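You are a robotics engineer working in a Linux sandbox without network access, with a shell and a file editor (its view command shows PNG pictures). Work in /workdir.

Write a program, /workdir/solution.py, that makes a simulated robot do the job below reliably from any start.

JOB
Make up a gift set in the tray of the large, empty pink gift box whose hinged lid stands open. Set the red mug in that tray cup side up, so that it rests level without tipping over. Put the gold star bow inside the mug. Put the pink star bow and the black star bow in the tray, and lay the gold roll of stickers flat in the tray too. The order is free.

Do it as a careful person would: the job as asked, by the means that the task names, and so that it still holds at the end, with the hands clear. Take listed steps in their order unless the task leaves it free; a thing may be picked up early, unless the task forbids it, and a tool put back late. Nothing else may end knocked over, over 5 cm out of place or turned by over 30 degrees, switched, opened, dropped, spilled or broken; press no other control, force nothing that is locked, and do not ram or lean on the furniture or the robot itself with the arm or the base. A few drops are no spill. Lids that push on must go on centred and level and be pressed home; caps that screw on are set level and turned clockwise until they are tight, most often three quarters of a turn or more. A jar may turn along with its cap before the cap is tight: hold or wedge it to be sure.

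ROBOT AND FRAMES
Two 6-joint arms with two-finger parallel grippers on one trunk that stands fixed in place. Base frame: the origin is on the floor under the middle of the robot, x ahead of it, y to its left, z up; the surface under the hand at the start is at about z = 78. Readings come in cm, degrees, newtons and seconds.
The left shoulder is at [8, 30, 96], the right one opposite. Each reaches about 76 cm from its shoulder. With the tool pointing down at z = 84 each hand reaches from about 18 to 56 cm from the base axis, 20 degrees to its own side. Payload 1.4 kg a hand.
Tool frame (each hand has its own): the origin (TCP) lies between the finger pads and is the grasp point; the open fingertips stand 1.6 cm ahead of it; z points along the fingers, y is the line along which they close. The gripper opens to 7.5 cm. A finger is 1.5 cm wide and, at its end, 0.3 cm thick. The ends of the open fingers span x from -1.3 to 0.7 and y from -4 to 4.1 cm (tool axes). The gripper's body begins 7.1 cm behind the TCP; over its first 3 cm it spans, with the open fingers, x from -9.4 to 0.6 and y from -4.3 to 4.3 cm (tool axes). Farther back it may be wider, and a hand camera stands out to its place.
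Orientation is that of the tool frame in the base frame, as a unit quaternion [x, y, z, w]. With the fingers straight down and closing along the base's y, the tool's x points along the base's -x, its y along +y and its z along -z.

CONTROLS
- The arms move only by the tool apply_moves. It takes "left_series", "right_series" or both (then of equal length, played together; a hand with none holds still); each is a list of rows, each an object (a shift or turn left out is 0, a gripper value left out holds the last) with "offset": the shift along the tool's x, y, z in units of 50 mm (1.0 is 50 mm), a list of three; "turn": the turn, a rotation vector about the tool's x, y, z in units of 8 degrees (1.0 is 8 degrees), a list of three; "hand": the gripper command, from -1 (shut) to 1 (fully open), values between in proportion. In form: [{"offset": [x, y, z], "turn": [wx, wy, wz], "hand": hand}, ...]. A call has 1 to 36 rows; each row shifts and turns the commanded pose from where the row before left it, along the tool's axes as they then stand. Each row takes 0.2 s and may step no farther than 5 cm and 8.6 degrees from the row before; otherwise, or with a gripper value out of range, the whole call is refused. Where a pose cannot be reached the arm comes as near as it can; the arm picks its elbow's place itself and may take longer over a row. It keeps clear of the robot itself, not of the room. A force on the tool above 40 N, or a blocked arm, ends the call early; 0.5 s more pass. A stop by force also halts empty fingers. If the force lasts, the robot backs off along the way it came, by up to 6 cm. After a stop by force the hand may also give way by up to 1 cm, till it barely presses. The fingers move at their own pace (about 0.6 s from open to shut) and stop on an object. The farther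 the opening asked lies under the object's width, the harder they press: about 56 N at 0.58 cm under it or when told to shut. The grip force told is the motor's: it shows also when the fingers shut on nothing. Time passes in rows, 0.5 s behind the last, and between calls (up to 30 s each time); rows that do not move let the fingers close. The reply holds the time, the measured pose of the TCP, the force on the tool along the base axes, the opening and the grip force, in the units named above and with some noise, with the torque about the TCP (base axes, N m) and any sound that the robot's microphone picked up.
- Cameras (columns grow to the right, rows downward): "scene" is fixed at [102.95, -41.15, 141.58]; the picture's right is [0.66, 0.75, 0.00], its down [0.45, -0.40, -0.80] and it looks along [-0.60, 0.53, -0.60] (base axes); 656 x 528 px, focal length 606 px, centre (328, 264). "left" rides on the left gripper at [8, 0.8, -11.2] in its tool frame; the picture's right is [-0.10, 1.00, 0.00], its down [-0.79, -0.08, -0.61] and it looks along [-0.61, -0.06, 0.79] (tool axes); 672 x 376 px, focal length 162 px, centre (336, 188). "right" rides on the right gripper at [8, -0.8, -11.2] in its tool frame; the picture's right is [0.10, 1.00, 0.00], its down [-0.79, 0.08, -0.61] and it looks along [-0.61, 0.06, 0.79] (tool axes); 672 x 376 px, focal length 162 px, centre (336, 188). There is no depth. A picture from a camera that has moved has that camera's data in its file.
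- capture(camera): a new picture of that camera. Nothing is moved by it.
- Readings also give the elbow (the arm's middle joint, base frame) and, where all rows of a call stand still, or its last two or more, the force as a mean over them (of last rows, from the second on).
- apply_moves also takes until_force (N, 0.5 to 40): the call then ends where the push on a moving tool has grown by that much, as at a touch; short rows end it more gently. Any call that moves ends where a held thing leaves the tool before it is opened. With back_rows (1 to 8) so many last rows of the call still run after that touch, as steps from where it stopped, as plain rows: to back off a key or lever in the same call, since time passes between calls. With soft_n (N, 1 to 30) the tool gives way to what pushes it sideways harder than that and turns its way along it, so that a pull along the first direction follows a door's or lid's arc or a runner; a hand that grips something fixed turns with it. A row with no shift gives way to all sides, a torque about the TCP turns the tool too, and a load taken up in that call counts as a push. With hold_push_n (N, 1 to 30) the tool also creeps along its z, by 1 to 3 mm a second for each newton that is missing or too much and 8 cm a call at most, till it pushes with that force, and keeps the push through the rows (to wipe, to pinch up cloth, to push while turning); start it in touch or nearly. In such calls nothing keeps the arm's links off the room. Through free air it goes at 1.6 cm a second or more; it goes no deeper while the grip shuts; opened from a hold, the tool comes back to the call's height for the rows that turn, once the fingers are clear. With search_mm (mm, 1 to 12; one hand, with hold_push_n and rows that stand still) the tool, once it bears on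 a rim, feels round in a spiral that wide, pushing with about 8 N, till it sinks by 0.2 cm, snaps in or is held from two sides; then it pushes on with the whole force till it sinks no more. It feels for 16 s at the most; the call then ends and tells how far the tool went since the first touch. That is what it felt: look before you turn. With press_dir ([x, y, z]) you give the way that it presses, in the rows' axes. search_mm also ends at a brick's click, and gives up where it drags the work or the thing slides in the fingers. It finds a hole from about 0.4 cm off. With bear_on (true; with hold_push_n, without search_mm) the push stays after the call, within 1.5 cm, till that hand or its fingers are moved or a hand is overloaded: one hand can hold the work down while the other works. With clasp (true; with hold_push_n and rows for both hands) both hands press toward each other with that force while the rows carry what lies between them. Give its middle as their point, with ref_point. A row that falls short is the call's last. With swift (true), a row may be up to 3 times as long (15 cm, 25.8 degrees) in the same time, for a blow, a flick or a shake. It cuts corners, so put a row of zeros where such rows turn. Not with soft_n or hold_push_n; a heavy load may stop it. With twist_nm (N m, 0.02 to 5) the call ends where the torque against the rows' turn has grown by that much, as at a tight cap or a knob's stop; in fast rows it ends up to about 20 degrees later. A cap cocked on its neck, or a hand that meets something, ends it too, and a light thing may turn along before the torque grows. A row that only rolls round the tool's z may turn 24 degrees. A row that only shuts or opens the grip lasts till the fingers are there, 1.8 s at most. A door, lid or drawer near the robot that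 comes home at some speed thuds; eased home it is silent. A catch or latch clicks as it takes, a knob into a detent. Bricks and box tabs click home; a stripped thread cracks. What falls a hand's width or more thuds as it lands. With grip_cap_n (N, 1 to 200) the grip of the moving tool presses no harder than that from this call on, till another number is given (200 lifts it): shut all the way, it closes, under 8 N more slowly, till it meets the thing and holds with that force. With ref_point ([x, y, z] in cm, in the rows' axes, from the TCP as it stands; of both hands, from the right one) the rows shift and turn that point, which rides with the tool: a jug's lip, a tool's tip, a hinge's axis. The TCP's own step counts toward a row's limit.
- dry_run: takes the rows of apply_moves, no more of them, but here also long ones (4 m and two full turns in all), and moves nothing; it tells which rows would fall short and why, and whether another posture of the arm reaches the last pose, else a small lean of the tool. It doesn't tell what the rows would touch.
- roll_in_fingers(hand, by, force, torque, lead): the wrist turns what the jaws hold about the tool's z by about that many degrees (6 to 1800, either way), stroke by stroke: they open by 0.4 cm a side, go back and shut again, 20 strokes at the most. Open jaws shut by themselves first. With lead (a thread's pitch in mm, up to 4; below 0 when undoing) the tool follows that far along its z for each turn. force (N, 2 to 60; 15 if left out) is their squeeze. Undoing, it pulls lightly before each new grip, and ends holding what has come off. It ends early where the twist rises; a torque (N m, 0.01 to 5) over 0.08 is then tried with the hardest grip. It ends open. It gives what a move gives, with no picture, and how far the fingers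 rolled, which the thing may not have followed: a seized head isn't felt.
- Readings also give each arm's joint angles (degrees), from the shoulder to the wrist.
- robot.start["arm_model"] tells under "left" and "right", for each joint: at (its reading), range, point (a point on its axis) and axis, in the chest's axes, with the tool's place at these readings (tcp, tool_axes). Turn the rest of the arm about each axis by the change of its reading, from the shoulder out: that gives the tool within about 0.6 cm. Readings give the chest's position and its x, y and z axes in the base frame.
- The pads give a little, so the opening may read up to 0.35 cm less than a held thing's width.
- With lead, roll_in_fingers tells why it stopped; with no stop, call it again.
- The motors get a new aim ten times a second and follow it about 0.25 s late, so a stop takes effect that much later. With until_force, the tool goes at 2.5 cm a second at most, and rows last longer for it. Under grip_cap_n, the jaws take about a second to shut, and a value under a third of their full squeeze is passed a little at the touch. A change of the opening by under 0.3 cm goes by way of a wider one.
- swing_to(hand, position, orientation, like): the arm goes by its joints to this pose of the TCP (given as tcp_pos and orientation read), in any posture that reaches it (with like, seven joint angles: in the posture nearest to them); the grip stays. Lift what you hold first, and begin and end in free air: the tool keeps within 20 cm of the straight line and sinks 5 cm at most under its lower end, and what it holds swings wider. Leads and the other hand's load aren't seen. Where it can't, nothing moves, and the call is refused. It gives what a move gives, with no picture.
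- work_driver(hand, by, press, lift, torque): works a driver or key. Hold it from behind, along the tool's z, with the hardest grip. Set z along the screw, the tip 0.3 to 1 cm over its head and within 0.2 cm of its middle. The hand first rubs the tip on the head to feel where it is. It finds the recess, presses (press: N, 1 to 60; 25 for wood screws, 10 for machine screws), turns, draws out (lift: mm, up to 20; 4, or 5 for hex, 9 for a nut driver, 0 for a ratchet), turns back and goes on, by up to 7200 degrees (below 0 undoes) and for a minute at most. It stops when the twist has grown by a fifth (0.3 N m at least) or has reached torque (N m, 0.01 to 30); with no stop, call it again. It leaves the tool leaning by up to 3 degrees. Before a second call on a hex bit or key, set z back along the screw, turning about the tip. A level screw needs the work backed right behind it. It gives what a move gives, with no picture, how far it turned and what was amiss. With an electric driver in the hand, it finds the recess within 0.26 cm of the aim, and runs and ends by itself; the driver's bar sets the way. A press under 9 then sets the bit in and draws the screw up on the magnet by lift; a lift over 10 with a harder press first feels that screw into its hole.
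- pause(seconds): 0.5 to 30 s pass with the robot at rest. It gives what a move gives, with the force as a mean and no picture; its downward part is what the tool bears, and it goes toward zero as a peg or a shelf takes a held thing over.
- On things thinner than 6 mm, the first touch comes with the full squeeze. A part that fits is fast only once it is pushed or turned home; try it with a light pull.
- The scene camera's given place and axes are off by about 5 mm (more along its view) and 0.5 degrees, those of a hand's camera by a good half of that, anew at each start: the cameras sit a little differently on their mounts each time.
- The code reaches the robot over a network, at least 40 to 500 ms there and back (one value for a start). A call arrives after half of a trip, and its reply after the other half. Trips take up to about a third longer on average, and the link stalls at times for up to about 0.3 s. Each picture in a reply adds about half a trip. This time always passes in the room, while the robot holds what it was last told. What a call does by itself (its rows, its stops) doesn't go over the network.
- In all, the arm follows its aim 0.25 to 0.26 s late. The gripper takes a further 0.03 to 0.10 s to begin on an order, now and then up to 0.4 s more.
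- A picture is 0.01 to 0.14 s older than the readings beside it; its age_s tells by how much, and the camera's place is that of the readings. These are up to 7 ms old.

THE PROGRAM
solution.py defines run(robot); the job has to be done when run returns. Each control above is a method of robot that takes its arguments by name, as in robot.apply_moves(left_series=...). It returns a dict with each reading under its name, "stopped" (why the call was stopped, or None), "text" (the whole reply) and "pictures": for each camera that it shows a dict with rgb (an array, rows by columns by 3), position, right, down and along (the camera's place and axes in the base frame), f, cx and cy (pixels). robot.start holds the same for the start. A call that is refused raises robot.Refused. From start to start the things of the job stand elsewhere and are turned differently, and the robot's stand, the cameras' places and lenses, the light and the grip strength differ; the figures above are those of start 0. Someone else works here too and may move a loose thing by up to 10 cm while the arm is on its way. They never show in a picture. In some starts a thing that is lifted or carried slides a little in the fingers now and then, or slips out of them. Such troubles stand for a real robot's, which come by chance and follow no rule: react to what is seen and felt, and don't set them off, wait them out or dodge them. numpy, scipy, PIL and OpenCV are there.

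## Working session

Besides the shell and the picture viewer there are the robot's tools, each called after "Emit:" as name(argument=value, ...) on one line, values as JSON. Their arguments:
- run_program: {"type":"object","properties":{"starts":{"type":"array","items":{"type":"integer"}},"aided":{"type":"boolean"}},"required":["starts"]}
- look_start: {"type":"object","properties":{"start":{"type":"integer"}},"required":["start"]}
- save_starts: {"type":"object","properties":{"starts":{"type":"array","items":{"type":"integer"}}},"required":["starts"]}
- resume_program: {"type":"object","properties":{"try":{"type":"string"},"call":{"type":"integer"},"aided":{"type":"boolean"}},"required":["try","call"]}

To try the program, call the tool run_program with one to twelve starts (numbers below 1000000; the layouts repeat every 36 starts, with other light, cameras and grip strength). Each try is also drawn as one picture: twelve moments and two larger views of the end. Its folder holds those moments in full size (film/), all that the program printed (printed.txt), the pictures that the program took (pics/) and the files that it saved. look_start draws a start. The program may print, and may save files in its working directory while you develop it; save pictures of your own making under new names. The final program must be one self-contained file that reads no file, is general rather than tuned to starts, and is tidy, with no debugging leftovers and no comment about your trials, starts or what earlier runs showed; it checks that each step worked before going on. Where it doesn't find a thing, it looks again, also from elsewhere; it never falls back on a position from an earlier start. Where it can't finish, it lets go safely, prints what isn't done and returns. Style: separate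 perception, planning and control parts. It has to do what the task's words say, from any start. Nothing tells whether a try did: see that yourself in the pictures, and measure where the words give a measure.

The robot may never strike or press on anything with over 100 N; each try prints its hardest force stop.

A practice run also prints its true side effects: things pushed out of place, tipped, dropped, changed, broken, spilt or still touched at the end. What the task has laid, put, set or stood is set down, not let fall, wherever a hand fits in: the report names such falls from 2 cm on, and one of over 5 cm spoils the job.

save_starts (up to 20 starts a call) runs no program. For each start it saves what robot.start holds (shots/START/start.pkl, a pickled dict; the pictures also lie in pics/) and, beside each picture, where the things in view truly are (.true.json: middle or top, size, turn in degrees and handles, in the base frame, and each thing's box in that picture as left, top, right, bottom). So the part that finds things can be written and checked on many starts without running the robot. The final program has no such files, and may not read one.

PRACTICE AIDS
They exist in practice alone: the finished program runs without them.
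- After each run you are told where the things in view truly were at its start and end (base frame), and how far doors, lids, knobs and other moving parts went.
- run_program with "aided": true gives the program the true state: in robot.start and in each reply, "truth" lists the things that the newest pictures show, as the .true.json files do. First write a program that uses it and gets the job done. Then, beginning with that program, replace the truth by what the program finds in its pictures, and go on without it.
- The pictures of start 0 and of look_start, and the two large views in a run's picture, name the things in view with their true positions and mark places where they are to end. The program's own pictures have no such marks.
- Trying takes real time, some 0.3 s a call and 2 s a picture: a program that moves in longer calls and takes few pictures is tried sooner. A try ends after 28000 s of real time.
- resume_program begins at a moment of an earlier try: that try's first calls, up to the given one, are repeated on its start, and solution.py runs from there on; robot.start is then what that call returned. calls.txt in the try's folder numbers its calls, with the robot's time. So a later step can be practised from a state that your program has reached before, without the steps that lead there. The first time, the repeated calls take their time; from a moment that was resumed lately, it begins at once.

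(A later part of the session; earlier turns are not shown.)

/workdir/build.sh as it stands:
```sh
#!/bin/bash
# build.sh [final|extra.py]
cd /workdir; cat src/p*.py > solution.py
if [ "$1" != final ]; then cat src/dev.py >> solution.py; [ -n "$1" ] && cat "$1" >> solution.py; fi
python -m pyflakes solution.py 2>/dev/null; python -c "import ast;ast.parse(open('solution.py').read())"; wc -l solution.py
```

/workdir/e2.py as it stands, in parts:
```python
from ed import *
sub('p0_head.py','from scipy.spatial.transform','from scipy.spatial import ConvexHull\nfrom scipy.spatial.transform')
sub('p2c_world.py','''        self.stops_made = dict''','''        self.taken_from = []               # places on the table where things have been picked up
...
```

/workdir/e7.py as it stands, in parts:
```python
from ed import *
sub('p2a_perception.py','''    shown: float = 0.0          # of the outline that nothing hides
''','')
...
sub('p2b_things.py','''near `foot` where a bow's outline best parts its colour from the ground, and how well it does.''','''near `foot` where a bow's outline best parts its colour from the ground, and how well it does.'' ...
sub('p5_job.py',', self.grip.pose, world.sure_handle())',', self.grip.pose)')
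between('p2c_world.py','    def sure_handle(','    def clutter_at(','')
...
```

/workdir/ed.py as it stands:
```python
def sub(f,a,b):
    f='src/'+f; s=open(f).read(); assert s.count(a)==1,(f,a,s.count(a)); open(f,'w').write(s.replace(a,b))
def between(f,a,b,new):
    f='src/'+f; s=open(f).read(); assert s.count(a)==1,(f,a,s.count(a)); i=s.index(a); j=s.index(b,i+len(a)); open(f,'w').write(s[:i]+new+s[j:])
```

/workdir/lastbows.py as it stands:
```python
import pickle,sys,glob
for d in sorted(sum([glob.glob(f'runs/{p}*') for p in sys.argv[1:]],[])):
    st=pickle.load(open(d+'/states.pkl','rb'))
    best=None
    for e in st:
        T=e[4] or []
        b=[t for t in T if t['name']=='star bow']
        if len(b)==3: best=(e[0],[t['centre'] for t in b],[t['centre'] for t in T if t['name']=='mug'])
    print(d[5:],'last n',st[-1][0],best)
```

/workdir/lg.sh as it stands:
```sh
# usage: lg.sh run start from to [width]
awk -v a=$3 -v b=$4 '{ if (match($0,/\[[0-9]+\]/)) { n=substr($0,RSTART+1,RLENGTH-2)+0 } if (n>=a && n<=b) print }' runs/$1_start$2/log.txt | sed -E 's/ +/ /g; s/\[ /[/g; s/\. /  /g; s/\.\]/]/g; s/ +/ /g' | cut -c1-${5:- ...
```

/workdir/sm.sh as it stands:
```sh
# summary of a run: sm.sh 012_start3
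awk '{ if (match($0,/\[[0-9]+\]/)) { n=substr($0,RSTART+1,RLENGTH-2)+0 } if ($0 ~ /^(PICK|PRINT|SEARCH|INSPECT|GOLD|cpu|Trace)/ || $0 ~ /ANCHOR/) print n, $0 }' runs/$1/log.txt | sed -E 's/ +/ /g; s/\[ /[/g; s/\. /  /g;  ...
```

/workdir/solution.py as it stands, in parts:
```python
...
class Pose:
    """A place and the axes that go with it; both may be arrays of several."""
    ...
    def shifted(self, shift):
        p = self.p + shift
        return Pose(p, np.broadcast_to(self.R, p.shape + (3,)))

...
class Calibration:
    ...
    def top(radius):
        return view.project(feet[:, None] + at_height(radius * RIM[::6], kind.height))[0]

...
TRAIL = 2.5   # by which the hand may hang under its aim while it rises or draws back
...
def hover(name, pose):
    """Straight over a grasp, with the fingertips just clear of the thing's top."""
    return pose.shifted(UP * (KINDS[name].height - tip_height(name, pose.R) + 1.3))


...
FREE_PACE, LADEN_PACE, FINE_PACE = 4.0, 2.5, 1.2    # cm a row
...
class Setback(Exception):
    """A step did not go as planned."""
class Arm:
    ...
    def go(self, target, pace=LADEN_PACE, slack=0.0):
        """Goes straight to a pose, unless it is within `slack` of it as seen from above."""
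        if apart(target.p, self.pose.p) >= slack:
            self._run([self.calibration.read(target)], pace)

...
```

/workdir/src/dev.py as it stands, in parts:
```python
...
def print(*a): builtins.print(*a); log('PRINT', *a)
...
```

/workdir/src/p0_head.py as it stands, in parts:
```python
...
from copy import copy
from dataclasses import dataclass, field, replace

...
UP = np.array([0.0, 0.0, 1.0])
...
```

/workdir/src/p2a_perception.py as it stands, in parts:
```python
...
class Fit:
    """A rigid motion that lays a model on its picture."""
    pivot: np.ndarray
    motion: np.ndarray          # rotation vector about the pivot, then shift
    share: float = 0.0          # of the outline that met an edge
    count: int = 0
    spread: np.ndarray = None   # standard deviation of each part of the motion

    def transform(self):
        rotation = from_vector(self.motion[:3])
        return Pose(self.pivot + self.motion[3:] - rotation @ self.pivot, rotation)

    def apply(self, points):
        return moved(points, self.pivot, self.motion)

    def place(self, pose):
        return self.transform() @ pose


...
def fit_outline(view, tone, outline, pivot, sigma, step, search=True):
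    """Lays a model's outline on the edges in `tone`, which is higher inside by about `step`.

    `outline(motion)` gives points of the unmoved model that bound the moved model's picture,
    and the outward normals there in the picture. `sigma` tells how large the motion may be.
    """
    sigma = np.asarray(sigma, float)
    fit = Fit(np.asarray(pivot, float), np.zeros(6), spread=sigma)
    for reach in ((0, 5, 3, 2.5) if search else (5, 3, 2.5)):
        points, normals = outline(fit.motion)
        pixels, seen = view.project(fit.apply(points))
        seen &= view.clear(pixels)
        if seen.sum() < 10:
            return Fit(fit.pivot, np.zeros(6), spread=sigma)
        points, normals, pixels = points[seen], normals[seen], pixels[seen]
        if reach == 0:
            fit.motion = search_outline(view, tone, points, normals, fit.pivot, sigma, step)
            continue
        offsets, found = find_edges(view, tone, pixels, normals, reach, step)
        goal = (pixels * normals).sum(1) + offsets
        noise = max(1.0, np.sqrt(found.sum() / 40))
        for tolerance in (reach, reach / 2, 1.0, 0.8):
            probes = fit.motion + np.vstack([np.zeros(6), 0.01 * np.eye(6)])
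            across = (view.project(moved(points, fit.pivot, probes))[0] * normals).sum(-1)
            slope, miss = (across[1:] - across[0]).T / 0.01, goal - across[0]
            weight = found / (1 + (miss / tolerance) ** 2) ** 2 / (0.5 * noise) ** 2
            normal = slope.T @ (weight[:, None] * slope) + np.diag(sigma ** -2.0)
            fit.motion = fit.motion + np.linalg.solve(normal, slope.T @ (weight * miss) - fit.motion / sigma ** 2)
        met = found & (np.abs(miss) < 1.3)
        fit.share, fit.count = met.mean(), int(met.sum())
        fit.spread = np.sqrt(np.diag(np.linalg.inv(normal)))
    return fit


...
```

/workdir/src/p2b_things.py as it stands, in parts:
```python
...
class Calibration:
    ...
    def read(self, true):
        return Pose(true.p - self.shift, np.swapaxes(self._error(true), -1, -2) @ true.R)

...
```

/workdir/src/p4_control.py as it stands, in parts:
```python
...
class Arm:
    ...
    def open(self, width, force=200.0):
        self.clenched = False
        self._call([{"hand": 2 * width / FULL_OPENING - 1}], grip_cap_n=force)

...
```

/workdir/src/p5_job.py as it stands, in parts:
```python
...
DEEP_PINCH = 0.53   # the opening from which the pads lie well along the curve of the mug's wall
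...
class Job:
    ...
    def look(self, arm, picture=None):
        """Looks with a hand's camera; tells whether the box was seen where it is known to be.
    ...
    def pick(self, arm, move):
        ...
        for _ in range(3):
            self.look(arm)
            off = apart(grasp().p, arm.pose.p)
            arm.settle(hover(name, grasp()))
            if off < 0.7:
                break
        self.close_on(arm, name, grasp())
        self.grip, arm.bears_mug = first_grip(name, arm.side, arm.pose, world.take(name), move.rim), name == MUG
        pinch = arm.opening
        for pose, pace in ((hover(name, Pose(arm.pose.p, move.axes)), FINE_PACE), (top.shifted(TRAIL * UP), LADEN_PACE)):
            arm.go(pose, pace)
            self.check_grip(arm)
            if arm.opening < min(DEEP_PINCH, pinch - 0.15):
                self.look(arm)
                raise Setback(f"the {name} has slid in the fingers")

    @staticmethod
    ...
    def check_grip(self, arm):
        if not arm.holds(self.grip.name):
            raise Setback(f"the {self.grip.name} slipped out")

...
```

```bash
cd /workdir && python3 - <<'EOF'
from ed import sub
sub('p0_head.py','from dataclasses import dataclass, field, replace','from dataclasses import dataclass, field')
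sub('p2a_perception.py','''    motion: np.ndarray          # rotation vector about the pivot, then shift
    share: float = 0.0          # of the outline that met an edge
    count: int = 0
    spread: np.ndarray = None   # standard deviation of each part of the motion
''','''    motion: np.ndarray   # rotation vector about the pivot, then shift
    share: float = 0.0   # of the outline that met an edge
    count: int = 0
''')
sub('p2a_perception.py','np.zeros(6), spread=sigma)\n    for reach','np.zeros(6))\n    for reach')
sub('p2a_perception.py','return Fit(fit.pivot, np.zeros(6), spread=sigma)','return Fit(fit.pivot, np.zeros(6))')
sub('p2a_perception.py','''        fit.spread = np.sqrt(np.diag(np.linalg.inv(normal)))
''','')
sub('p5_job.py','''        pinch = arm.opening
        for pose, pace in ((hover(name, Pose(arm.pose.p, move.axes)), FINE_PACE), (top.shifted(TRAIL * UP), LADEN_PACE)):
            arm.go(pose, pace)
            self.check_grip(arm)
            if arm.opening < min(DEEP_PINCH, pinch - 0.15):
                self.look(arm)
                raise Setback(f"the {name} has slid in the fingers")
''','''        self.lift(arm, hover(name, Pose(arm.pose.p, move.axes)), top.shifted(TRAIL * UP))

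    def lift(self, arm, just_clear, top):
        """Raises what is held, gently at first, and feels whether it stays in the fingers."""
        pinch = arm.opening
        for pose, pace in ((just_clear, FINE_PACE), (top, LADEN_PACE)):
            arm.go(pose, pace)
            self.check_grip(arm)
            if arm.opening < min(DEEP_PINCH, pinch - 0.15):
                self.look(arm)
                raise Setback(f"the {self.grip.name} has slid in the fingers")
''')
EOF
./build.sh final && awk 'length>120 {print FILENAME": "FNR": "length}' solution.py; python3 unused.py; ./build.sh
```

```text
2141 solution.py
2229 solution.py
```

Emit:
run_program(starts=[428,429,430,431,432,433,434,435,436,437,438,439], aided=true)

```text
start 428: the program ran to its end; ended at 336 s after 218 calls; force stops 0; side effects: none; picture: runs/038_start428/film.png
truly, at the start (base frame, cm): mug middle [57.1, 31.2, 82.7], turned 179.0 degrees; pink large magnetic gift box tray top [67.0, -4.0, 78.2], turned -92.0 degrees; star bow middle [44.2, 31.6, 78.9], turned 54.0 degrees; star bow middle [34.2, 32.5, 78.9], turned 16.0 degrees; star bow middle [22.7, 17.0, 78.9], turned -23.0 degrees; seal sticker roll middle [48.9, -16.2, 79.5], turned 96.0 degrees; cord offcut middle [36.9, -22.0, 78.2]; ribbon spool middle [58.0, 64.0, 79.4], turned -164.0 degrees; black rag middle [37.4, 2.0, 78.2]; sliding gift box middle [56.0, 80.0, 80.2], turned -180.0 degrees; large magnetic gift box middle [67.0, -4.0, 81.5], turned -92.0 degrees
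truly, at the end (base frame, cm): mug middle [61.8, -3.8, 83.0], turned 47.0 degrees; pink large magnetic gift box tray top [67.0, -4.0, 78.2], turned -92.0 degrees; star bow middle [60.5, -5.5, 79.9], turned -91.0 degrees; star bow middle [63.3, 5.1, 79.2], turned 8.0 degrees; star bow middle [62.6, -13.1, 79.2], turned -13.0 degrees; seal sticker roll middle [71.7, -13.0, 79.8], turned 112.0 degrees; ribbon spool middle [58.0, 64.0, 79.4], turned -164.0 degrees; sliding gift box middle [56.0, 80.0, 80.2], turned -180.0 degrees; cord offcut middle [36.9, -22.0, 78.2]
truly, parts that move: pink large magnetic gift box lid turns from 0 (shut) to 125 (open) degrees: 125 at the start, 125 to 125 on the way, 125 at the end; gold magnetic gift box ribbon tab turns from -150 (shut) to 150 (open) degrees: 0 at the start, 0 to 0 on the way, 0 at the end; gold magnetic gift box lid turns from 0 (shut) to 125 (open) degrees: -0 at the start, -0 to -0 on the way, -0 at the end; pink sliding gift box ribbon tab turns from -150 (shut) to 150 (open) degrees: -0 at the start, -0 to -0 on the way, -0 at the end; pink sliding gift box drawer slides from 0 (shut) to 100 (open) mm: -0 at the start, -0 to -0 on the way, -0 at the end; pink large magnetic gift box ribbon tab turns from -150 (shut) to 150 (open) degrees: -124.6 at the start, -124.6 to -124.6 on the way, -124.6 at the end
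Setback: the red mug slipped out
The gift set is made up.

start 429: the program ran to its end; ended at 302 s after 198 calls; force stops 0; side effects: none; picture: runs/038_start429/film.png
truly, at the start (base frame, cm): mug middle [57.9, 22.0, 82.7], turned 67.0 degrees; pink large magnetic gift box tray top [72.0, -14.0, 78.2], turned -92.0 degrees; star bow middle [45.3, 14.0, 78.9], turned 83.0 degrees; star bow middle [57.4, 8.2, 78.9], turned 77.0 degrees; star bow middle [29.8, 13.7, 78.9], turned 39.0 degrees; seal sticker roll middle [45.0, -22.5, 79.5], turned -37.0 degrees; cord offcut middle [41.9, -32.0, 78.2]; black rag middle [42.4, -8.0, 78.2]; ribbon spool middle [63.0, 54.0, 79.4], turned -164.0 degrees; large magnetic gift box middle [72.0, -14.0, 81.5], turned -92.0 degrees; gold magnetic gift box ribbon tab middle [80.8, 20.0, 79.3], turned to 0.0 degrees (shut -150.0, open 150.0)
truly, at the end (base frame, cm): mug middle [66.2, -1.2, 83.0], turned 18.0 degrees; pink large magnetic gift box tray top [72.0, -14.0, 78.2], turned -92.0 degrees; star bow middle [69.0, -24.8, 79.2], turned 22.0 degrees; star bow middle [68.1, -17.3, 79.2], turned -10.0 degrees; seal sticker roll middle [68.2, -9.5, 79.8], turned -30.0 degrees; cord offcut middle [41.9, -32.0, 78.2]; ribbon spool middle [63.0, 54.0, 79.4], turned -164.0 degrees; sliding gift box middle [61.0, 70.0, 80.2], turned -180.0 degrees
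truly, parts that move: gold magnetic gift box ribbon tab turns from -150 (shut) to 150 (open) degrees: 0 at the start, 0 to 0 on the way, 0 at the end; gold magnetic gift box lid turns from 0 (shut) to 125 (open) degrees: -0 at the start, -0 to -0 on the way, -0 at the end; pink sliding gift box ribbon tab turns from -150 (shut) to 150 (open) degrees: -0 at the start, -0 to -0 on the way, -0 at the end; pink sliding gift box drawer slides from 0 (shut) to 100 (open) mm: -0 at the start, -0 to -0 on the way, -0 at the end; pink large magnetic gift box lid turns from 0 (shut) to 125 (open) degrees: 125 at the start, 125 to 125 on the way, 125 at the end; pink large magnetic gift box ribbon tab turns from -150 (shut) to 150 (open) degrees: -124.6 at the start, -124.6 to -124.6 on the way, -124.6 at the end
Setback: the gold star bow is not where it was
The gift set is made up.

start 430: the program ran to its end; ended at 272 s after 174 calls; force stops 0; side effects: none; picture: runs/038_start430/film.png
truly, at the start (base frame, cm): mug middle [65.9, 8.3, 82.7], turned 75.0 degrees; pink large magnetic gift box tray top [67.0, -19.0, 78.2], turned -92.0 degrees; star bow middle [39.2, 26.3, 78.9], turned -105.0 degrees; star bow middle [29.1, 11.9, 78.9], turned -103.0 degrees; star bow middle [29.0, 20.8, 78.9], turned -172.0 degrees; seal sticker roll middle [34.3, -27.4, 79.5], turned -105.0 degrees; cord offcut middle [36.9, -37.0, 78.2]; black rag middle [37.4, -13.0, 78.2]; ribbon spool middle [58.0, 49.0, 79.4], turned -164.0 degrees; large magnetic gift box middle [67.0, -19.0, 81.5], turned -92.0 degrees; sliding gift box middle [56.0, 65.0, 80.2], turned -180.0 degrees; gold magnetic gift box ribbon tab middle [75.8, 15.0, 79.3], turned to 0.0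 degrees (shut -150.0, open 150.0); pink sliding gift box ribbon tab middle [78.4, 39.0, 80.3], turned to -0.0 degrees (shut -150.0, open 150.0); gold magnetic gift box lid middle [80.8, 15.0, 82.9], turned to -0.0 degrees (shut 0.0, open 125.0); pink magnetic gift box ribbon tab middle [68.3, 63.0, 79.6], turned to 0.0 degrees (shut -150.0, open 150.0)
truly, at the end (base frame, cm): mug middle [63.1, -7.6, 83.0], turned 26.0 degrees; star bow middle [70.6, -24.5, 79.2], turned -139.0 degrees; star bow middle [63.4, -28.1, 79.2], turned 108.0 degrees; seal sticker roll middle [63.2, -18.7, 79.8], turned -104.0 degrees; cord offcut middle [36.9, -37.0, 78.2]
truly, parts that move: gold magnetic gift box ribbon tab turns from -150 (shut) to 150 (open) degrees: 0 at the start, 0 to 0 on the way, 0 at the end; pink sliding gift box ribbon tab turns from -150 (shut) to 150 (open) degrees: -0 at the start, -0 to -0 on the way, -0 at the end; gold magnetic gift box lid turns from 0 (shut) to 125 (open) degrees: -0 at the start, -0 to -0 on the way, -0 at the end; pink magnetic gift box ribbon tab turns from -150 (shut) to 150 (open) degrees: 0 at the start, 0 to 0 on the way, 0 at the end; pink large magnetic gift box lid turns from 0 (shut) to 125 (open) degrees: 125 at the start, 125 to 125 on the way, 125 at the end; pink sliding gift box drawer slides from 0 (shut) to 100 (open) mm: -0 at the start, -0 to -0 on the way, -0 at the end; pink large magnetic gift box ribbon tab turns from -150 (shut) to 150 (open) degrees: -124.6 at the start, -124.6 to -124.6 on the way, -124.6 at the end
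The gift set is made up.

start 431: the program ran to its end; ended at 344 s after 196 calls; force stops 0; side effects: none; picture: runs/038_start431/film.png
truly, at the start (base frame, cm): mug middle [52.1, 21.1, 82.7], turned -87.0 degrees; pink large magnetic gift box tray top [67.0, -14.0, 78.2], turned -92.0 degrees; star bow middle [30.5, 27.2, 78.9], turned -118.0 degrees; star bow middle [28.5, 17.9, 78.9], turned 115.0 degrees; star bow middle [42.7, 20.8, 78.9], turned -70.0 degrees; seal sticker roll middle [31.8, -23.8, 79.5], turned 145.0 degrees; cord offcut middle [36.9, -32.0, 78.2]; black rag middle [37.4, -8.0, 78.2]; ribbon spool middle [58.0, 54.0, 79.4], turned -164.0 degrees; large magnetic gift box middle [67.0, -14.0, 81.5], turned -92.0 degrees; gold magnetic gift box ribbon tab middle [75.8, 20.0, 79.3], turned to 0.0 degrees (shut -150.0, open 150.0); pink sliding gift box ribbon tab middle [78.4, 44.0, 80.3], turned to -0.0 degrees (shut -150.0, open 150.0); gold magnetic gift box lid middle [80.8, 20.0, 82.9], turned to -0.0 degrees (shut 0.0, open 125.0); sliding gift box middle [56.0, 70.0, 80.2], turned -180.0 degrees; magnetic gift box middle [82.0, 20.0, 80.5], turned -90.0 degrees
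truly, at the end (base frame, cm): mug middle [62.3, -5.9, 83.0], turned -60.0 degrees; star bow middle [64.7, -23.1, 79.2], turned 73.0 degrees; star bow middle [73.7, -23.7, 79.2], turned -151.0 degrees; seal sticker roll middle [60.0, -13.8, 79.8], turned 131.0 degrees; cord offcut middle [36.9, -32.0, 78.2]; ribbon spool middle [58.0, 54.0, 79.4], turned -164.0 degrees
truly, parts that move: gold magnetic gift box ribbon tab turns from -150 (shut) to 150 (open) degrees: 0 at the start, 0 to 0 on the way, 0 at the end; pink sliding gift box ribbon tab turns from -150 (shut) to 150 (open) degrees: -0 at the start, -0 to -0 on the way, -0 at the end; gold magnetic gift box lid turns from 0 (shut) to 125 (open) degrees: -0 at the start, -0 to -0 on the way, -0 at the end; pink sliding gift box drawer slides from 0 (shut) to 100 (open) mm: -0 at the start, -0 to -0 on the way, -0 at the end; pink large magnetic gift box lid turns from 0 (shut) to 125 (open) degrees: 125 at the start, 125 to 125 on the way, 125 at the end; pink large magnetic gift box ribbon tab turns from -150 (shut) to 150 (open) degrees: -124.6 at the start, -124.6 to -124.6 on the way, -124.6 at the end
The gift set is made up.

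start 432: the program ran to its end; ended at 287 s after 170 calls; force stops 0; side effects: none; picture: runs/038_start432/film.png
truly, at the start (base frame, cm): mug middle [60.0, 21.9, 82.7], turned 25.0 degrees; pink large magnetic gift box tray top [72.0, -9.0, 78.2], turned -92.0 degrees; star bow middle [40.2, 42.5, 78.9], turned 168.0 degrees; star bow middle [32.6, 16.4, 78.9], turned -68.0 degrees; star bow middle [30.4, 27.0, 78.9], turned 9.0 degrees; seal sticker roll middle [49.4, -18.6, 79.5], turned -152.0 degrees; cord offcut middle [41.9, -27.0, 78.2]; black rag middle [42.4, -3.0, 78.2]; ribbon spool middle [63.0, 59.0, 79.4], turned -164.0 degrees; large magnetic gift box middle [72.0, -9.0, 81.5], turned -92.0 degrees; gold magnetic gift box ribbon tab middle [80.8, 25.0, 79.3], turned to 0.0 degrees (shut -150.0, open 150.0)
truly, at the end (base frame, cm): mug middle [67.9, 1.4, 83.0], turned -5.0 degrees; star bow middle [69.2, -19.7, 79.2], turned -140.0 degrees; star bow middle [65.2, -13.7, 79.2], turned -65.0 degrees; seal sticker roll middle [68.2, -7.5, 79.8], turned -166.0 degrees; cord offcut middle [41.9, -27.0, 78.2]; ribbon spool middle [63.0, 59.0, 79.4], turned -164.0 degrees
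truly, parts that move: gold magnetic gift box ribbon tab turns from -150 (shut) to 150 (open) degrees: 0 at the start, 0 to 0 on the way, 0 at the end; pink sliding gift box ribbon tab turns from -150 (shut) to 150 (open) degrees: -0 at the start, -0 to -0 on the way, -0 at the end; gold magnetic gift box lid turns from 0 (shut) to 125 (open) degrees: -0 at the start, -0 to -0 on the way, -0 at the end; pink sliding gift box drawer slides from 0 (shut) to 100 (open) mm: -0 at the start, -0 to -0 on the way, -0 at the end; pink large magnetic gift box lid turns from 0 (shut) to 125 (open) degrees: 125 at the start, 125 to 125 on the way, 125 at the end; pink large magnetic gift box ribbon tab turns from -150 (shut) to 150 (open) degrees: -124.6 at the start, -124.6 to -124.6 on the way, -124.6 at the end
The gift set is made up.

start 433: the program ran to its end; ended at 390 s after 251 calls; force stops 0; side effects: none; picture: runs/038_start433/film.png
truly, at the start (base frame, cm): mug middle [65.4, 11.2, 82.7], turned -117.0 degrees; pink large magnetic gift box tray top [67.0, -19.0, 78.2], turned -92.0 degrees; star bow middle [50.7, 9.7, 78.9], turned 58.0 degrees; star bow middle [37.8, 19.3, 78.9], turned -153.0 degrees; star bow middle [24.3, 23.2, 78.9], turned 90.0 degrees; seal sticker roll middle [32.5, -31.3, 79.5], turned 163.0 degrees; cord offcut middle [36.9, -37.0, 78.2]; black rag middle [37.4, -13.0, 78.2]; ribbon spool middle [58.0, 49.0, 79.4], turned -164.0 degrees; large magnetic gift box middle [67.0, -19.0, 81.5], turned -92.0 degrees; sliding gift box middle [56.0, 65.0, 80.2], turned -180.0 degrees; gold magnetic gift box ribbon tab middle [75.8, 15.0, 79.3], turned to 0.0 degrees (shut -150.0, open 150.0); pink sliding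 gift box ribbon tab middle [78.4, 39.0, 80.3], turned to -0.0 degrees (shut -150.0, open 150.0); gold magnetic gift box lid middle [80.8, 15.0, 82.9], turned to -0.0 degrees (shut 0.0, open 125.0); pink magnetic gift box ribbon tab middle [68.3, 63.0, 79.6], turned to 0.0 degrees (shut -150.0, open 150.0)
truly, at the end (base frame, cm): mug middle [67.7, -24.7, 83.0], turned 152.0 degrees; pink large magnetic gift box tray top [67.0, -19.0, 78.2], turned -92.0 degrees; star bow middle [69.1, -25.1, 79.9], turned 7.0 degrees; star bow middle [63.5, -9.7, 79.2], turned 177.0 degrees; star bow middle [61.3, -18.2, 79.2], turned 16.0 degrees; seal sticker roll middle [59.8, -27.3, 79.8], turned 168.0 degrees; cord offcut middle [36.9, -37.0, 78.2]; sliding gift box middle [56.0, 65.0, 80.2], turned -180.0 degrees; ribbon spool middle [58.0, 49.0, 79.4], turned -164.0 degrees; smoothing block middle [56.0, 82.0, 79.1], turned -100.0 degrees
truly, parts that move: gold magnetic gift box ribbon tab turns from -150 (shut) to 150 (open) degrees: 0 at the start, 0 to 0 on the way, 0 at the end; pink sliding gift box ribbon tab turns from -150 (shut) to 150 (open) degrees: -0 at the start, -0 to -0 on the way, -0 at the end; gold magnetic gift box lid turns from 0 (shut) to 125 (open) degrees: -0 at the start, -0 to -0 on the way, -0 at the end; pink magnetic gift box ribbon tab turns from -150 (shut) to 150 (open) degrees: 0 at the start, 0 to 0 on the way, 0 at the end; pink large magnetic gift box lid turns from 0 (shut) to 125 (open) degrees: 125 at the start, 125 to 125 on the way, 125 at the end; pink sliding gift box drawer slides from 0 (shut) to 100 (open) mm: -0 at the start, -0 to -0 on the way, -0 at the end; pink large magnetic gift box ribbon tab turns from -150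 (shut) to 150 (open) degrees: -124.6 at the start, -124.6 to -124.6 on the way, -124.6 at the end
Setback: the black star bow needs another grasp
Setback: the black star bow is not where it was
Setback: the red mug slipped out
The gift set is made up.

start 434: the program ran to its end; ended at 404 s after 271 calls; force stops 0; side effects: none; picture: runs/038_start434/film.png
truly, at the start (base frame, cm): mug middle [66.1, 28.6, 82.7], turned 127.0 degrees; pink large magnetic gift box tray top [72.0, -9.0, 78.2], turned -92.0 degrees; star bow middle [45.2, 24.7, 78.9], turned 160.0 degrees; star bow middle [49.3, 12.4, 78.9], turned -139.0 degrees; star bow middle [28.4, 20.2, 78.9], turned 148.0 degrees; seal sticker roll middle [52.7, -21.2, 79.5], turned -61.0 degrees; cord offcut middle [41.9, -27.0, 78.2]; black rag middle [42.4, -3.0, 78.2]; ribbon spool middle [63.0, 59.0, 79.4], turned -164.0 degrees; large magnetic gift box middle [72.0, -9.0, 81.5], turned -92.0 degrees; gold magnetic gift box ribbon tab middle [80.8, 25.0, 79.3], turned to 0.0 degrees (shut -150.0, open 150.0)
truly, at the end (base frame, cm): mug middle [75.9, -19.8, 83.0], turned 54.0 degrees; pink large magnetic gift box tray top [72.0, -9.0, 78.2], turned -92.0 degrees; star bow middle [74.6, -20.9, 79.9], turned 91.0 degrees; star bow middle [67.9, -19.7, 79.2], turned 146.0 degrees; star bow middle [68.8, -10.9, 79.2], turned 78.0 degrees; seal sticker roll middle [68.4, -1.9, 79.8], turned -28.0 degrees; cord offcut middle [41.9, -27.0, 78.2]; ribbon spool middle [63.0, 59.0, 79.4], turned -164.0 degrees
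truly, parts that move: gold magnetic gift box ribbon tab turns from -150 (shut) to 150 (open) degrees: 0 at the start, 0 to 0 on the way, 0 at the end; gold magnetic gift box lid turns from 0 (shut) to 125 (open) degrees: -0 at the start, -0 to -0 on the way, -0 at the end; pink sliding gift box ribbon tab turns from -150 (shut) to 150 (open) degrees: -0 at the start, -0 to -0 on the way, -0 at the end; pink sliding gift box drawer slides from 0 (shut) to 100 (open) mm: -0 at the start, -0 to -0 on the way, -0 at the end; pink large magnetic gift box lid turns from 0 (shut) to 125 (open) degrees: 125 at the start, 125 to 125 on the way, 125 at the end; pink large magnetic gift box ribbon tab turns from -150 (shut) to 150 (open) degrees: -124.6 at the start, -124.6 to -124.6 on the way, -124.6 at the end
Setback: the pink star bow is not where it was
The gift set is made up.

start 435: the program ran to its end; ended at 332 s after 203 calls; force stops 0; side effects: none; picture: runs/038_start435/film.png
truly, at the start (base frame, cm): mug middle [74.0, 13.6, 82.7], turned -168.0 degrees; pink large magnetic gift box tray top [77.0, -14.0, 78.2], turned -92.0 degrees; star bow middle [48.6, 20.0, 78.9], turned 79.0 degrees; star bow middle [49.0, 7.2, 78.9], turned -103.0 degrees; star bow middle [36.9, 20.1, 78.9], turned 146.0 degrees; seal sticker roll middle [43.4, -21.8, 79.5], turned 170.0 degrees; cord offcut middle [46.9, -32.0, 78.2]; black rag middle [47.4, -8.0, 78.2]; ribbon spool middle [68.0, 54.0, 79.4], turned -164.0 degrees; large magnetic gift box middle [77.0, -14.0, 81.5], turned -92.0 degrees
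truly, at the end (base frame, cm): mug middle [72.1, -5.4, 83.0], turned 45.0 degrees; pink large magnetic gift box tray top [77.0, -14.0, 78.2], turned -92.0 degrees; star bow middle [71.1, -6.1, 79.9], turned -76.0 degrees; star bow middle [74.4, -13.2, 79.2], turned -129.0 degrees; star bow middle [70.1, -19.1, 79.2], turned 97.0 degrees; seal sticker roll middle [72.7, -25.5, 79.8], turned 142.0 degrees; cord offcut middle [46.9, -32.0, 78.2]; ribbon spool middle [68.0, 54.0, 79.4], turned -164.0 degrees; sliding gift box middle [66.0, 70.0, 80.2], turned -180.0 degrees
truly, parts that move: gold magnetic gift box lid turns from 0 (shut) to 125 (open) degrees: -0 at the start, -0 to -0 on the way, -0 at the end; gold magnetic gift box ribbon tab turns from -150 (shut) to 150 (open) degrees: 0 at the start, 0 to 0 on the way, 0 at the end; pink sliding gift box ribbon tab turns from -150 (shut) to 150 (open) degrees: -0 at the start, -0 to -0 on the way, -0 at the end; pink large magnetic gift box lid turns from 0 (shut) to 125 (open) degrees: 125 at the start, 125 to 125 on the way, 125 at the end; pink sliding gift box drawer slides from 0 (shut) to 100 (open) mm: -0 at the start, -0 to -0 on the way, -0 at the end; pink large magnetic gift box ribbon tab turns from -150 (shut) to 150 (open) degrees: -124.6 at the start, -124.6 to -124.6 on the way, -124.6 at the end
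The gift set is made up.

start 436: the program ran to its end; ended at 270 s after 176 calls; force stops 0; side effects: none; picture: runs/038_start436/film.png
truly, at the start (base frame, cm): mug middle [67.0, -20.1, 82.7], turned 64.0 degrees; pink large magnetic gift box tray top [51.6, -57.3, 78.2], turned -137.0 degrees; star bow middle [64.1, 3.0, 78.9], turned -150.0 degrees; star bow middle [58.0, -26.6, 78.9], turned -50.0 degrees; star bow middle [37.7, -14.2, 78.9], turned -1.0 degrees; seal sticker roll middle [26.7, -44.5, 79.5], turned 52.0 degrees; black rag middle [34.9, -32.1, 78.2]; cord offcut middle [17.6, -48.7, 78.2]; large magnetic gift box middle [51.6, -57.3, 81.5], turned -137.0 degrees
truly, at the end (base frame, cm): mug middle [59.7, -56.6, 83.0], turned 14.0 degrees; pink large magnetic gift box tray top [51.6, -57.3, 78.2], turned -137.0 degrees; star bow middle [58.1, -57.5, 79.9], turned 140.0 degrees; star bow middle [56.0, -47.9, 79.2], turned -93.0 degrees; star bow middle [49.1, -53.5, 79.2], turned -47.0 degrees; seal sticker roll middle [41.4, -59.1, 79.8], turned 27.0 degrees; cord offcut middle [17.6, -48.7, 78.2]; large magnetic gift box middle [51.6, -57.3, 81.5], turned -137.0 degrees; black rag middle [34.9, -32.1, 78.2]; pink large magnetic gift box lid middle [65.8, -72.5, 96.8], turned to 125.0 degrees (shut 0.0, open 125.0); pink large magnetic gift box ribbon tab middle [68.2, -75.0, 106.4], turned to -124.6 degrees (shut -150.0, open 150.0)
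truly, parts that move: pink large magnetic gift box lid turns from 0 (shut) to 125 (open) degrees: 125 at the start, 125 to 125 on the way, 125 at the end; pink large magnetic gift box ribbon tab turns from -150 (shut) to 150 (open) degrees: -124.6 at the start, -124.6 to -124.6 on the way, -124.6 at the end; gold magnetic gift box lid turns from 0 (shut) to 125 (open) degrees: -0 at the start, -0 to -0 on the way, -0 at the end; pink sliding gift box ribbon tab turns from -150 (shut) to 150 (open) degrees: -0 at the start, -0 to -0 on the way, -0 at the end; pink sliding gift box drawer slides from 0 (shut) to 100 (open) mm: -0 at the start, -0 to -0 on the way, -0 at the end; gold magnetic gift box ribbon tab turns from -150 (shut) to 150 (open) degrees: 0 at the start, 0 to 0 on the way, 0 at the end
The gift set is made up.

start 437: the program ran to its end; ended at 283 s after 175 calls; force stops 0; side effects: none; picture: runs/038_start437/film.png
truly, at the start (base frame, cm): mug middle [64.1, 25.0, 82.7], turned -157.0 degrees; pink large magnetic gift box tray top [67.0, -9.0, 78.2], turned -92.0 degrees; star bow middle [37.1, 35.7, 78.9], turned 104.0 degrees; star bow middle [46.6, 15.8, 78.9], turned -68.0 degrees; star bow middle [36.1, 21.6, 78.9], turned 96.0 degrees; seal sticker roll middle [45.7, -21.5, 79.5], turned 176.0 degrees; cord offcut middle [36.9, -27.0, 78.2]; black rag middle [37.4, -3.0, 78.2]; ribbon spool middle [58.0, 59.0, 79.4], turned -164.0 degrees; large magnetic gift box middle [67.0, -9.0, 81.5], turned -92.0 degrees; gold magnetic gift box ribbon tab middle [75.8, 25.0, 79.3], turned to 0.0 degrees (shut -150.0, open 150.0); gold magnetic gift box lid middle [80.8, 25.0, 82.9], turned to -0.0 degrees (shut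 0.0, open 125.0); magnetic gift box middle [82.0, 25.0, 80.5], turned -90.0 degrees
truly, at the end (base frame, cm): mug middle [63.7, 0.3, 83.0], turned -164.0 degrees; pink large magnetic gift box tray top [67.0, -9.0, 78.2], turned -92.0 degrees; star bow middle [72.4, -18.6, 79.2], turned -79.0 degrees; star bow middle [63.0, -18.1, 79.2], turned 29.0 degrees; seal sticker roll middle [61.3, -8.9, 79.8], turned 146.0 degrees; cord offcut middle [36.9, -27.0, 78.2]
truly, parts that move: gold magnetic gift box ribbon tab turns from -150 (shut) to 150 (open) degrees: 0 at the start, 0 to 0 on the way, 0 at the end; gold magnetic gift box lid turns from 0 (shut) to 125 (open) degrees: -0 at the start, -0 to -0 on the way, -0 at the end; pink sliding gift box ribbon tab turns from -150 (shut) to 150 (open) degrees: -0 at the start, -0 to -0 on the way, -0 at the end; pink sliding gift box drawer slides from 0 (shut) to 100 (open) mm: -0 at the start, -0 to -0 on the way, -0 at the end; pink large magnetic gift box lid turns from 0 (shut) to 125 (open) degrees: 125 at the start, 125 to 125 on the way, 125 at the end; pink large magnetic gift box ribbon tab turns from -150 (shut) to 150 (open) degrees: -124.6 at the start, -124.6 to -124.6 on the way, -124.6 at the end; pink magnetic gift box ribbon tab turns from -150 (shut) to 150 (open) degrees: 0 at the start, 0 to 0 on the way, 0 at the end; pink magnetic gift box lid turns from 0 (shut) to 125 (open) degrees: -0 at the start, -0 to -0 on the way, -0 at the end
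Setback: the pink star bow is not where it was
The gift set is made up.

start 438: the program ran to its end; ended at 313 s after 199 calls; force stops 0; side effects: none; picture: runs/038_start438/film.png
truly, at the start (base frame, cm): mug middle [57.4, 20.8, 82.7], turned 98.0 degrees; pink large magnetic gift box tray top [67.0, -14.0, 78.2], turned -92.0 degrees; star bow middle [37.9, 36.8, 78.9], turned 97.0 degrees; star bow middle [47.1, 4.7, 78.9], turned 83.0 degrees; star bow middle [22.6, 24.6, 79.0], turned -58.0 degrees; seal sticker roll middle [26.3, -24.4, 79.5], turned -122.0 degrees; cord offcut middle [36.9, -32.0, 78.2]; black rag middle [37.4, -8.0, 78.2]; ribbon spool middle [58.0, 54.0, 79.4], turned -164.0 degrees; large magnetic gift box middle [67.0, -14.0, 81.5], turned -92.0 degrees; gold magnetic gift box ribbon tab middle [75.8, 20.0, 79.3], turned to 0.0 degrees (shut -150.0, open 150.0); pink sliding gift box ribbon tab middle [78.4, 44.0, 80.3], turned to -0.0 degrees (shut -150.0, open 150.0); gold magnetic gift box lid middle [80.8, 20.0, 82.9], turned to -0.0 degrees (shut 0.0, open 125.0); sliding gift box middle [56.0, 70.0, 80.2], turned -180.0 degrees; magnetic gift box middle [82.0, 20.0, 80.5], turned -90.0 degrees
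truly, at the end (base frame, cm): mug middle [69.9, -23.9, 83.0], turned 22.0 degrees; pink large magnetic gift box tray top [67.0, -14.0, 78.2], turned -92.0 degrees; star bow middle [64.5, -16.1, 79.2], turned 58.0 degrees; star bow middle [59.5, -23.1, 79.2], turned -143.0 degrees; seal sticker roll middle [63.2, -6.6, 79.8], turned -173.0 degrees; cord offcut middle [36.9, -32.0, 78.2]; ribbon spool middle [58.0, 54.0, 79.4], turned -164.0 degrees
truly, parts that move: gold magnetic gift box ribbon tab turns from -150 (shut) to 150 (open) degrees: 0 at the start, 0 to 0 on the way, 0 at the end; pink sliding gift box ribbon tab turns from -150 (shut) to 150 (open) degrees: -0 at the start, -0 to -0 on the way, -0 at the end; gold magnetic gift box lid turns from 0 (shut) to 125 (open) degrees: -0 at the start, -0 to -0 on the way, -0 at the end; pink magnetic gift box ribbon tab turns from -150 (shut) to 150 (open) degrees: 0 at the start, 0 to 0 on the way, 0 at the end; pink sliding gift box drawer slides from 0 (shut) to 100 (open) mm: -0 at the start, -0 to -0 on the way, -0 at the end; pink large magnetic gift box lid turns from 0 (shut) to 125 (open) degrees: 125 at the start, 125 to 125 on the way, 125 at the end; pink large magnetic gift box ribbon tab turns from -150 (shut) to 150 (open) degrees: -124.6 at the start, -124.6 to -124.6 on the way, -124.6 at the end
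The gift set is made up.

start 439: the program ran to its end; ended at 359 s after 198 calls; force stops 0; side effects: none; picture: runs/038_start439/film.png
truly, at the start (base frame, cm): mug middle [61.1, 20.3, 82.7], turned -104.0 degrees; pink large magnetic gift box tray top [72.0, -9.0, 78.2], turned -92.0 degrees; star bow middle [49.9, 38.1, 78.9], turned -76.0 degrees; star bow middle [44.2, 27.1, 78.9], turned 60.0 degrees; star bow middle [33.2, 15.2, 78.9], turned 108.0 degrees; seal sticker roll middle [51.6, -17.6, 79.5], turned 124.0 degrees; cord offcut middle [41.9, -27.0, 78.2]; black rag middle [42.4, -3.0, 78.2]; ribbon spool middle [63.0, 59.0, 79.4], turned -164.0 degrees; large magnetic gift box middle [72.0, -9.0, 81.5], turned -92.0 degrees; gold magnetic gift box ribbon tab middle [80.8, 25.0, 79.3], turned to 0.0 degrees (shut -150.0, open 150.0)
truly, at the end (base frame, cm): mug middle [65.6, 0.8, 83.0], turned -126.0 degrees; pink large magnetic gift box tray top [72.0, -9.0, 78.2], turned -92.0 degrees; star bow middle [69.6, -6.9, 79.2], turned -5.0 degrees; star bow middle [64.4, -13.6, 79.2], turned 45.0 degrees; seal sticker roll middle [69.4, -19.0, 79.8], turned 99.0 degrees; cord offcut middle [41.9, -27.0, 78.2]; ribbon spool middle [63.0, 59.0, 79.4], turned -164.0 degrees
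truly, parts that move: gold magnetic gift box ribbon tab turns from -150 (shut) to 150 (open) degrees: 0 at the start, 0 to 0 on the way, 0 at the end; gold magnetic gift box lid turns from 0 (shut) to 125 (open) degrees: -0 at the start, -0 to -0 on the way, -0 at the end; pink magnetic gift box ribbon tab turns from -150 (shut) to 150 (open) degrees: 0 at the start, 0 to 0 on the way, 0 at the end; pink sliding gift box drawer slides from 0 (shut) to 100 (open) mm: -0 at the start, -0 to -0 on the way, -0 at the end; pink sliding gift box ribbon tab turns from -150 (shut) to 150 (open) degrees: -0 at the start, -0 to -0 on the way, -0 at the end; pink large magnetic gift box lid turns from 0 (shut) to 125 (open) degrees: 125 at the start, 125 to 125 on the way, 125 at the end; pink large magnetic gift box ribbon tab turns from -150 (shut) to 150 (open) degrees: -124.6 at the start, -124.6 to -124.6 on the way, -124.6 at the end
Setback: the pink star bow is not where it was
The gift set is made up.
```

```bash
cd /workdir && python3 lastbows.py 038; ./sm.sh 038_start428 | uniq -f1 | cut -c1-200 | tail -40; ./sm.sh 038_start433 | uniq -f1 | cut -c1-200 | tail -30
```

```text
038_start428 last n 218 (218, [[60.5, -5.5, 79.9], [63.3, 5.1, 79.2], [62.6, -13.1, 79.2]], [[61.8, -3.8, 83.0]])
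038_start429 last n 198 (73, [[57.6, 20.2, 79.6], [57.4, 8.2, 78.9], [29.8, 13.7, 78.9]], [[57.9, 22.0, 82.7]])
038_start430 last n 174 (34, [[65.7, 6.9, 79.6], [29.1, 11.9, 78.9], [29.0, 20.8, 78.9]], [[65.9, 8.3, 82.7]])
038_start431 last n 196 (95, [[52.4, 22.9, 79.6], [64.7, -23.1, 79.2], [42.7, 20.8, 78.9]], [[52.1, 21.1, 82.7]])
038_start432 last n 170 (134, [[58.7, 21.1, 79.6], [69.2, -19.7, 79.2], [65.2, -13.7, 79.2]], [[60.0, 21.9, 82.7]])
038_start433 last n 251 (251, [[69.1, -25.1, 79.9], [63.5, -9.7, 79.2], [61.3, -18.2, 79.2]], [[67.7, -24.7, 83.0]])
038_start434 last n 271 (271, [[74.6, -20.9, 79.9], [67.9, -19.7, 79.2], [68.8, -10.9, 79.2]], [[75.9, -19.8, 83.0]])
038_start435 last n 203 (203, [[71.1, -6.1, 79.9], [74.4, -13.2, 79.2], [70.1, -19.1, 79.2]], [[72.1, -5.4, 83.0]])
038_start436 last n 176 (176, [[58.1, -57.5, 79.9], [56.0, -47.9, 79.2], [49.1, -53.5, 79.2]], [[59.7, -56.6, 83.0]])
038_start437 last n 175 (33, [[65.9, 25.3, 79.6], [46.6, 15.8, 78.9], [36.1, 21.6, 78.9]], [[64.1, 25.0, 82.7]])
038_start438 last n 199 (123, [[58.4, 19.0, 79.6], [64.5, -16.1, 79.2], [59.5, -23.1, 79.2]], [[57.4, 20.8, 82.7]])
038_start439 last n 198 (194, [[67.2, 2.0, 79.9], [69.6, -6.9, 79.2], [64.4, -13.6, 79.2]], [[65.6, 0.8, 83.0]])
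6 PICK gold star bow left [22 25 0] rim 0 -> red mug [58.18 31.28 88 ] cost 0.5
37 GOLD True
40 PICK gold roll of stickers right [-2 45 -0] rim 0 -> tray [71.13 -12.79 78.3 ] cost 3.3
71 PICK pink star bow left [5 25 -0] rim 0 -> tray [62.15 5.42 78.3 ] cost 0.9
102 PICK black star bow right [11 10 -0] rim 0 -> tray [61.46 -13.11 78.3 ] cost 1.7
131 PICK red mug left [21 55 -0] rim -1 -> tray [61.7 -4.56 78.3 ] cost 2.4
146 PRINT Setback: the red mug slipped out
147 PICK red mug left [20 25 -0] rim 1 -> table [27 18 78] cost 2.7
182 PICK red mug right [86 45 -0] rim -1 -> tray [60.2 -4.5 78.3] cost 1.1
215 INSPECT [] set()
218 PRINT The gift set is made up.
218 cpu 75.49040252100001
6 PICK gold star bow left [-45 35 -0] rim 0 -> red mug [66.05 12.67 88 ] cost 1.1
46 PICK gold roll of stickers right [-3 20 0] rim 0 -> tray [59.64 -27.61 78.3 ] cost 0.5
74 PICK pink star bow right [57 30 0] rim 0 -> tray [62.6 -9.84 78.3 ] cost 0.4
106 PICK black star bow right [91 25 0] rim 0 -> tray [60.8 -18.33 78.3 ] cost 1.0
110 PRINT Setback: the black star bow needs another grasp
111 PICK black star bow right [130 35 0] rim 0 -> tray [62.28 -18.39 78.3 ] cost 1.5
118 PRINT Setback: the black star bow is not where it was
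120 PICK black star bow right [69 30 -0] rim 0 -> tray [60.8 -18.33 78.3 ] cost 0.4
152 PICK red mug left [-16 45 0] rim 1 -> table [51 9 78] cost 3.4
168 PRINT Setback: the red mug slipped out
169 PICK red mug left [-72 55 0] rim -1 -> table [30 3 78] cost 7.9
210 PICK red mug right [73 45 -0] rim -1 -> tray [69.44 -25.84 78.3 ] cost 1.5
248 INSPECT [] set()
251 PRINT The gift set is made up.
251 cpu 91.210347767
```

```bash
cd /workdir && ./lg.sh 038 428 136 148 230; echo; ./lg.sh 038 433 158 170 230
```

```text
LOOK [136] left True twist [0.5 1.1 -1.3] shift [-0.69 -0.03 -0.29] | red mu[58.6 31.3] gold r[71.6 -12.9] pink s[62 4.4] black [61.6 -13.1] h2
 truth mug[58.3 31.2 82.7] star[62.6 5.1 79.2] star[61.8 -13.1 79.2] seal[70.9 -13 79.8]
 [137] t226.4 l rows 1 at [59.36 27.6 90.69] [22 56 -1] lag [0.05 -0.06 0.72] [0.1 -0.9 0.1 -0 -0.5 0.1] F [0 0 2] w 3.24 g 0.0 
LOOK [138] left True twist [0.5 1.1 -1.3] shift [-0.68 -0.08 -0.27] | red mu[58.6 31.4] gold r[71.6 -12.9] pink s[62 4.4] black [61.6 -13.1] h2
 truth mug[58.3 31.2 82.7]<tool [6.5 3.9 4.7]> star[62.6 5.1 79.2] star[61.8 -13.1 79.2] seal[70.9 -13 79.8]
 [139] t228.1 l rows 1 at [59.21 27.62 90.21] [22 55 -0] lag [-0.01 -0.09 0.7 ] [0 -0.9 0.1 0.3 -0.3 0.1] F [-0 1 1] w 3.24 g 0.1 
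 settled 1 err [0.12 0.06 -0.1 ] rot 0.3
 [140] t229.0 l rows 1 at [59.42 27.63 89.28] [21 55 -0] lag [0.13 -0.08 0.76] [0 -0.7 -0.6 0.9 -0.2 0.1] F [0 -0 3] w 3.24 g 0.1 
 [141] t229.8 l rows 1 at [59.42 27.58 88.18] [22 55 -0] lag [0.18 -0.13 0.67] [-0 -0.6 -0.5 0.5 -0.3 0.1] F [0 0 1] w 3.24 g 0.1 
 [142] t230.6 l rows 1 at [59.42 27.7 87.19] [21 55 -0] lag [0.24 -0.08 0.68] [0 -0.5 -0.6 0.6 -0.3 0 ] F [-1 1 2] w 3.24 g 0.1 
 [143] t231.5 l rows 1 at [59.38 27.53 86.96] [22 55 -0] lag [0.25 -0.25 0.76] [-0.1 -0.6 -0.6 0.6 -0.2 0.2] F [3 -0 2] w 3.24 g 0.0 
 lowered 4 err [-0.05 0.15 -0.08] rot 0.3
 [144] t232.7 l rows 1 at [59.36 27.69 86.91] [22 55 -0] lag [0.23 -0.09 0.71] [0.1 -0.6 -0.4 0.4 -0.4 0 ] F [-1 0 2] w 0.78 g 57.1 
 [145] t233.5 l rows 1 at [59.36 27.68 86.92] [22 55 -0] lag [0.23 -0.1 0.72] [0.1 -0.6 -0.4 0.4 -0.4 0 ] F [-1 -1 2] w 0.78 g 57.1 
 [146] t235.3 l rows 6 at [59.92 27.58 91.91] [23 57 -2] lag [0.56 -0.1 1.76] [0 -1.2 -1 0.2 -0.3 -0.2] F [-5 1 -2] w 0.0 g 43.7 
PRINT Setback: the red mug slipped out
RECOVER ['red mug'] set()
LOOK [147] scene None | gold r[71.6 -12.9] pink s[62 4.4] black [61.6 -13.1] red mu[58.7 29.8] h3
 truth mug[58.9 29.8 82.7] star[62.6 5.1 79.2] star[61.8 -13.1 79.2] seal[70.9 -13 79.8]
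PICK red mug left [20 25 -0] rim 1 -> table [27 18 78] cost 2.7
 [148] t238.2 l rows 1 at [60.16 27.6 92.18] [23 58 -2] lag [0.8 -0.08 2.03] [-0 -1.2 -1.2 -0.5 0.2 -0.1] F [1 -0 -0] w 3.2 g 0.2 

 [158] t262.4 l rows 1 at [66.59 16.34 90.96] [-16 45 0] lag [0.05 0.28 0.58] [0.2 -0.3 -0.7 0.8 0.3 0.2] F [2 0 2] w 3.19 g 0.1 
LOOK [159] left True twist [1.2 -0.3 -1.2] shift [0.07 -0.06 -0.56] | red mu[66.3 12.2] gold r[59.7 -27.8] pink s[62.4 -10.2] black [60.9 -18.4] h2
 truth mug[66 12.6 82.7] star[63.2 -10 79.2] star[61 -18.5 79.2] seal[59.5 -27.5 79.8]
 [160] t264.2 l rows 1 at [66.75 16.04 90.64] [-16 45 -0] lag [0.15 0.35 0.75] [0.3 -0.6 -0.4 0.3 0.1 0.1] F [2 -1 3] w 3.19 g 0.0 
 settled 1 err [-0.01 -0.09 -0.39] rot 0.1
 [161] t265.2 l rows 1 at [66.8 15.99 89.95] [-16 45 -0] lag [0.2 0.36 1.06] [0.3 -0.8 -0.5 0.5 0.1 0.1] F [8 -2 2] w 3.19 g 0.2 
 [162] t266.1 l rows 1 at [66.68 16 88.76] [-16 45 -0] lag [0.08 0.37 0.87] [0.3 -0.9 -0 0.3 0.1 0.1] F [-0 1 1] w 3.19 g 0.1 
 [163] t267.0 l rows 1 at [66.58 16.02 87.76] [-16 45 -0] lag [-0.02 0.39 0.87] [0.3 -1.3 0.6 0.1 0.1 0.1] F [4 -1 2] w 3.19 g 0.1 
 [164] t267.8 l rows 1 at [66.79 15.96 86.86] [-16 45 -0] lag [0.09 0.32 0.97] [0.3 -1.1 0.2 0.2 0.1 0.1] F [2 -0 2] w 3.19 g 0.1 
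 [165] t268.7 l rows 1 at [66.79 16 86.21] [-16 45 -0] lag [0.09 0.36 0.73] [0.3 -0.7 -0.2 0.5 0.1 0.1] F [-2 2 2] w 3.19 g 0.1 
 lowered 5 err [-0.05 -0.05 0.24] rot 0.1
 [166] t269.8 l rows 1 at [66.83 15.92 86.26] [-17 45 -0] lag [0.13 0.28 0.78] [0.3 -0.8 0 0.2 -0.3 -0.1] F [-2 1 2] w 0.72 g 55.2 
 [167] t270.7 l rows 1 at [66.84 15.92 86.26] [-17 45 -0] lag [0.14 0.28 0.78] [0.3 -0.8 -0 0.2 -0.3 -0.1] F [-1 1 2] w 0.72 g 54.9 
 [168] t272.8 l rows 7 at [67.29 16.12 91.56] [-17 46 1] lag [0.45 0.2 1.5 ] [0.2 -0.4 -2 1.1 0.2 -0.5] F [1 -0 -3] w 0.0 g 42.4 
PRINT Setback: the red mug slipped out
RECOVER ['red mug'] set()
LOOK [169] scene None | gold r[59.7 -27.8] pink s[62.4 -10.2] black [60.9 -18.4] red mu[66.6 16.7] h30
 truth mug[66.3 16.8 82.8] star[63.2 -10 79.2] star[61 -18.5 79.2] seal[59.5 -27.5 79.8]
PICK red mug left [-72 55 0] rim -1 -> table [30 3 78] cost 7.9
 [170] t277.2 l rows 1 at [67.58 16.01 92.41] [-17 48 1] lag [0.74 0.09 2.35] [0.2 -1.2 -1.5 -0.2 0.2 -0.3] F [0 0 -2] w 3.2 g 0.0 
```

```bash
cd /workdir && python3 - <<'EOF'
import glob,re,os
tot=0; rows=[]
for d in sorted(glob.glob('runs/0*_start*')):
    f=d+'/log.txt'
    if not os.path.exists(f): continue
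    t=open(f).read()
    if 'PICK' not in t: continue
    tot+=1
    sl=re.findall(r'PRINT Setback: the (.*) (slipped out|has slid)',t)
    zs=[float(m.split()[-1]) for m in re.findall(r'mug\[([^\]]*)\]',t)]
    top=any(z<82.0 for z in zs)
    if sl or top: rows.append((d,sl,'TOPPLED' if top else ''))
print(tot)
for r in rows: print(*r)
EOF
```

```text
150
runs/016_start4 [('gold star bow', 'slipped out')] 
runs/027_start143 [] TOPPLED
runs/027_start147 [] TOPPLED
runs/033_start267 [] TOPPLED
runs/034_start303 [] TOPPLED
runs/035_start341 [('red mug', 'has slid')] 
runs/036_start410 [('red mug', 'slipped out')] 
runs/038_start428 [('red mug', 'slipped out')] 
runs/038_start433 [('red mug', 'slipped out')] 
```

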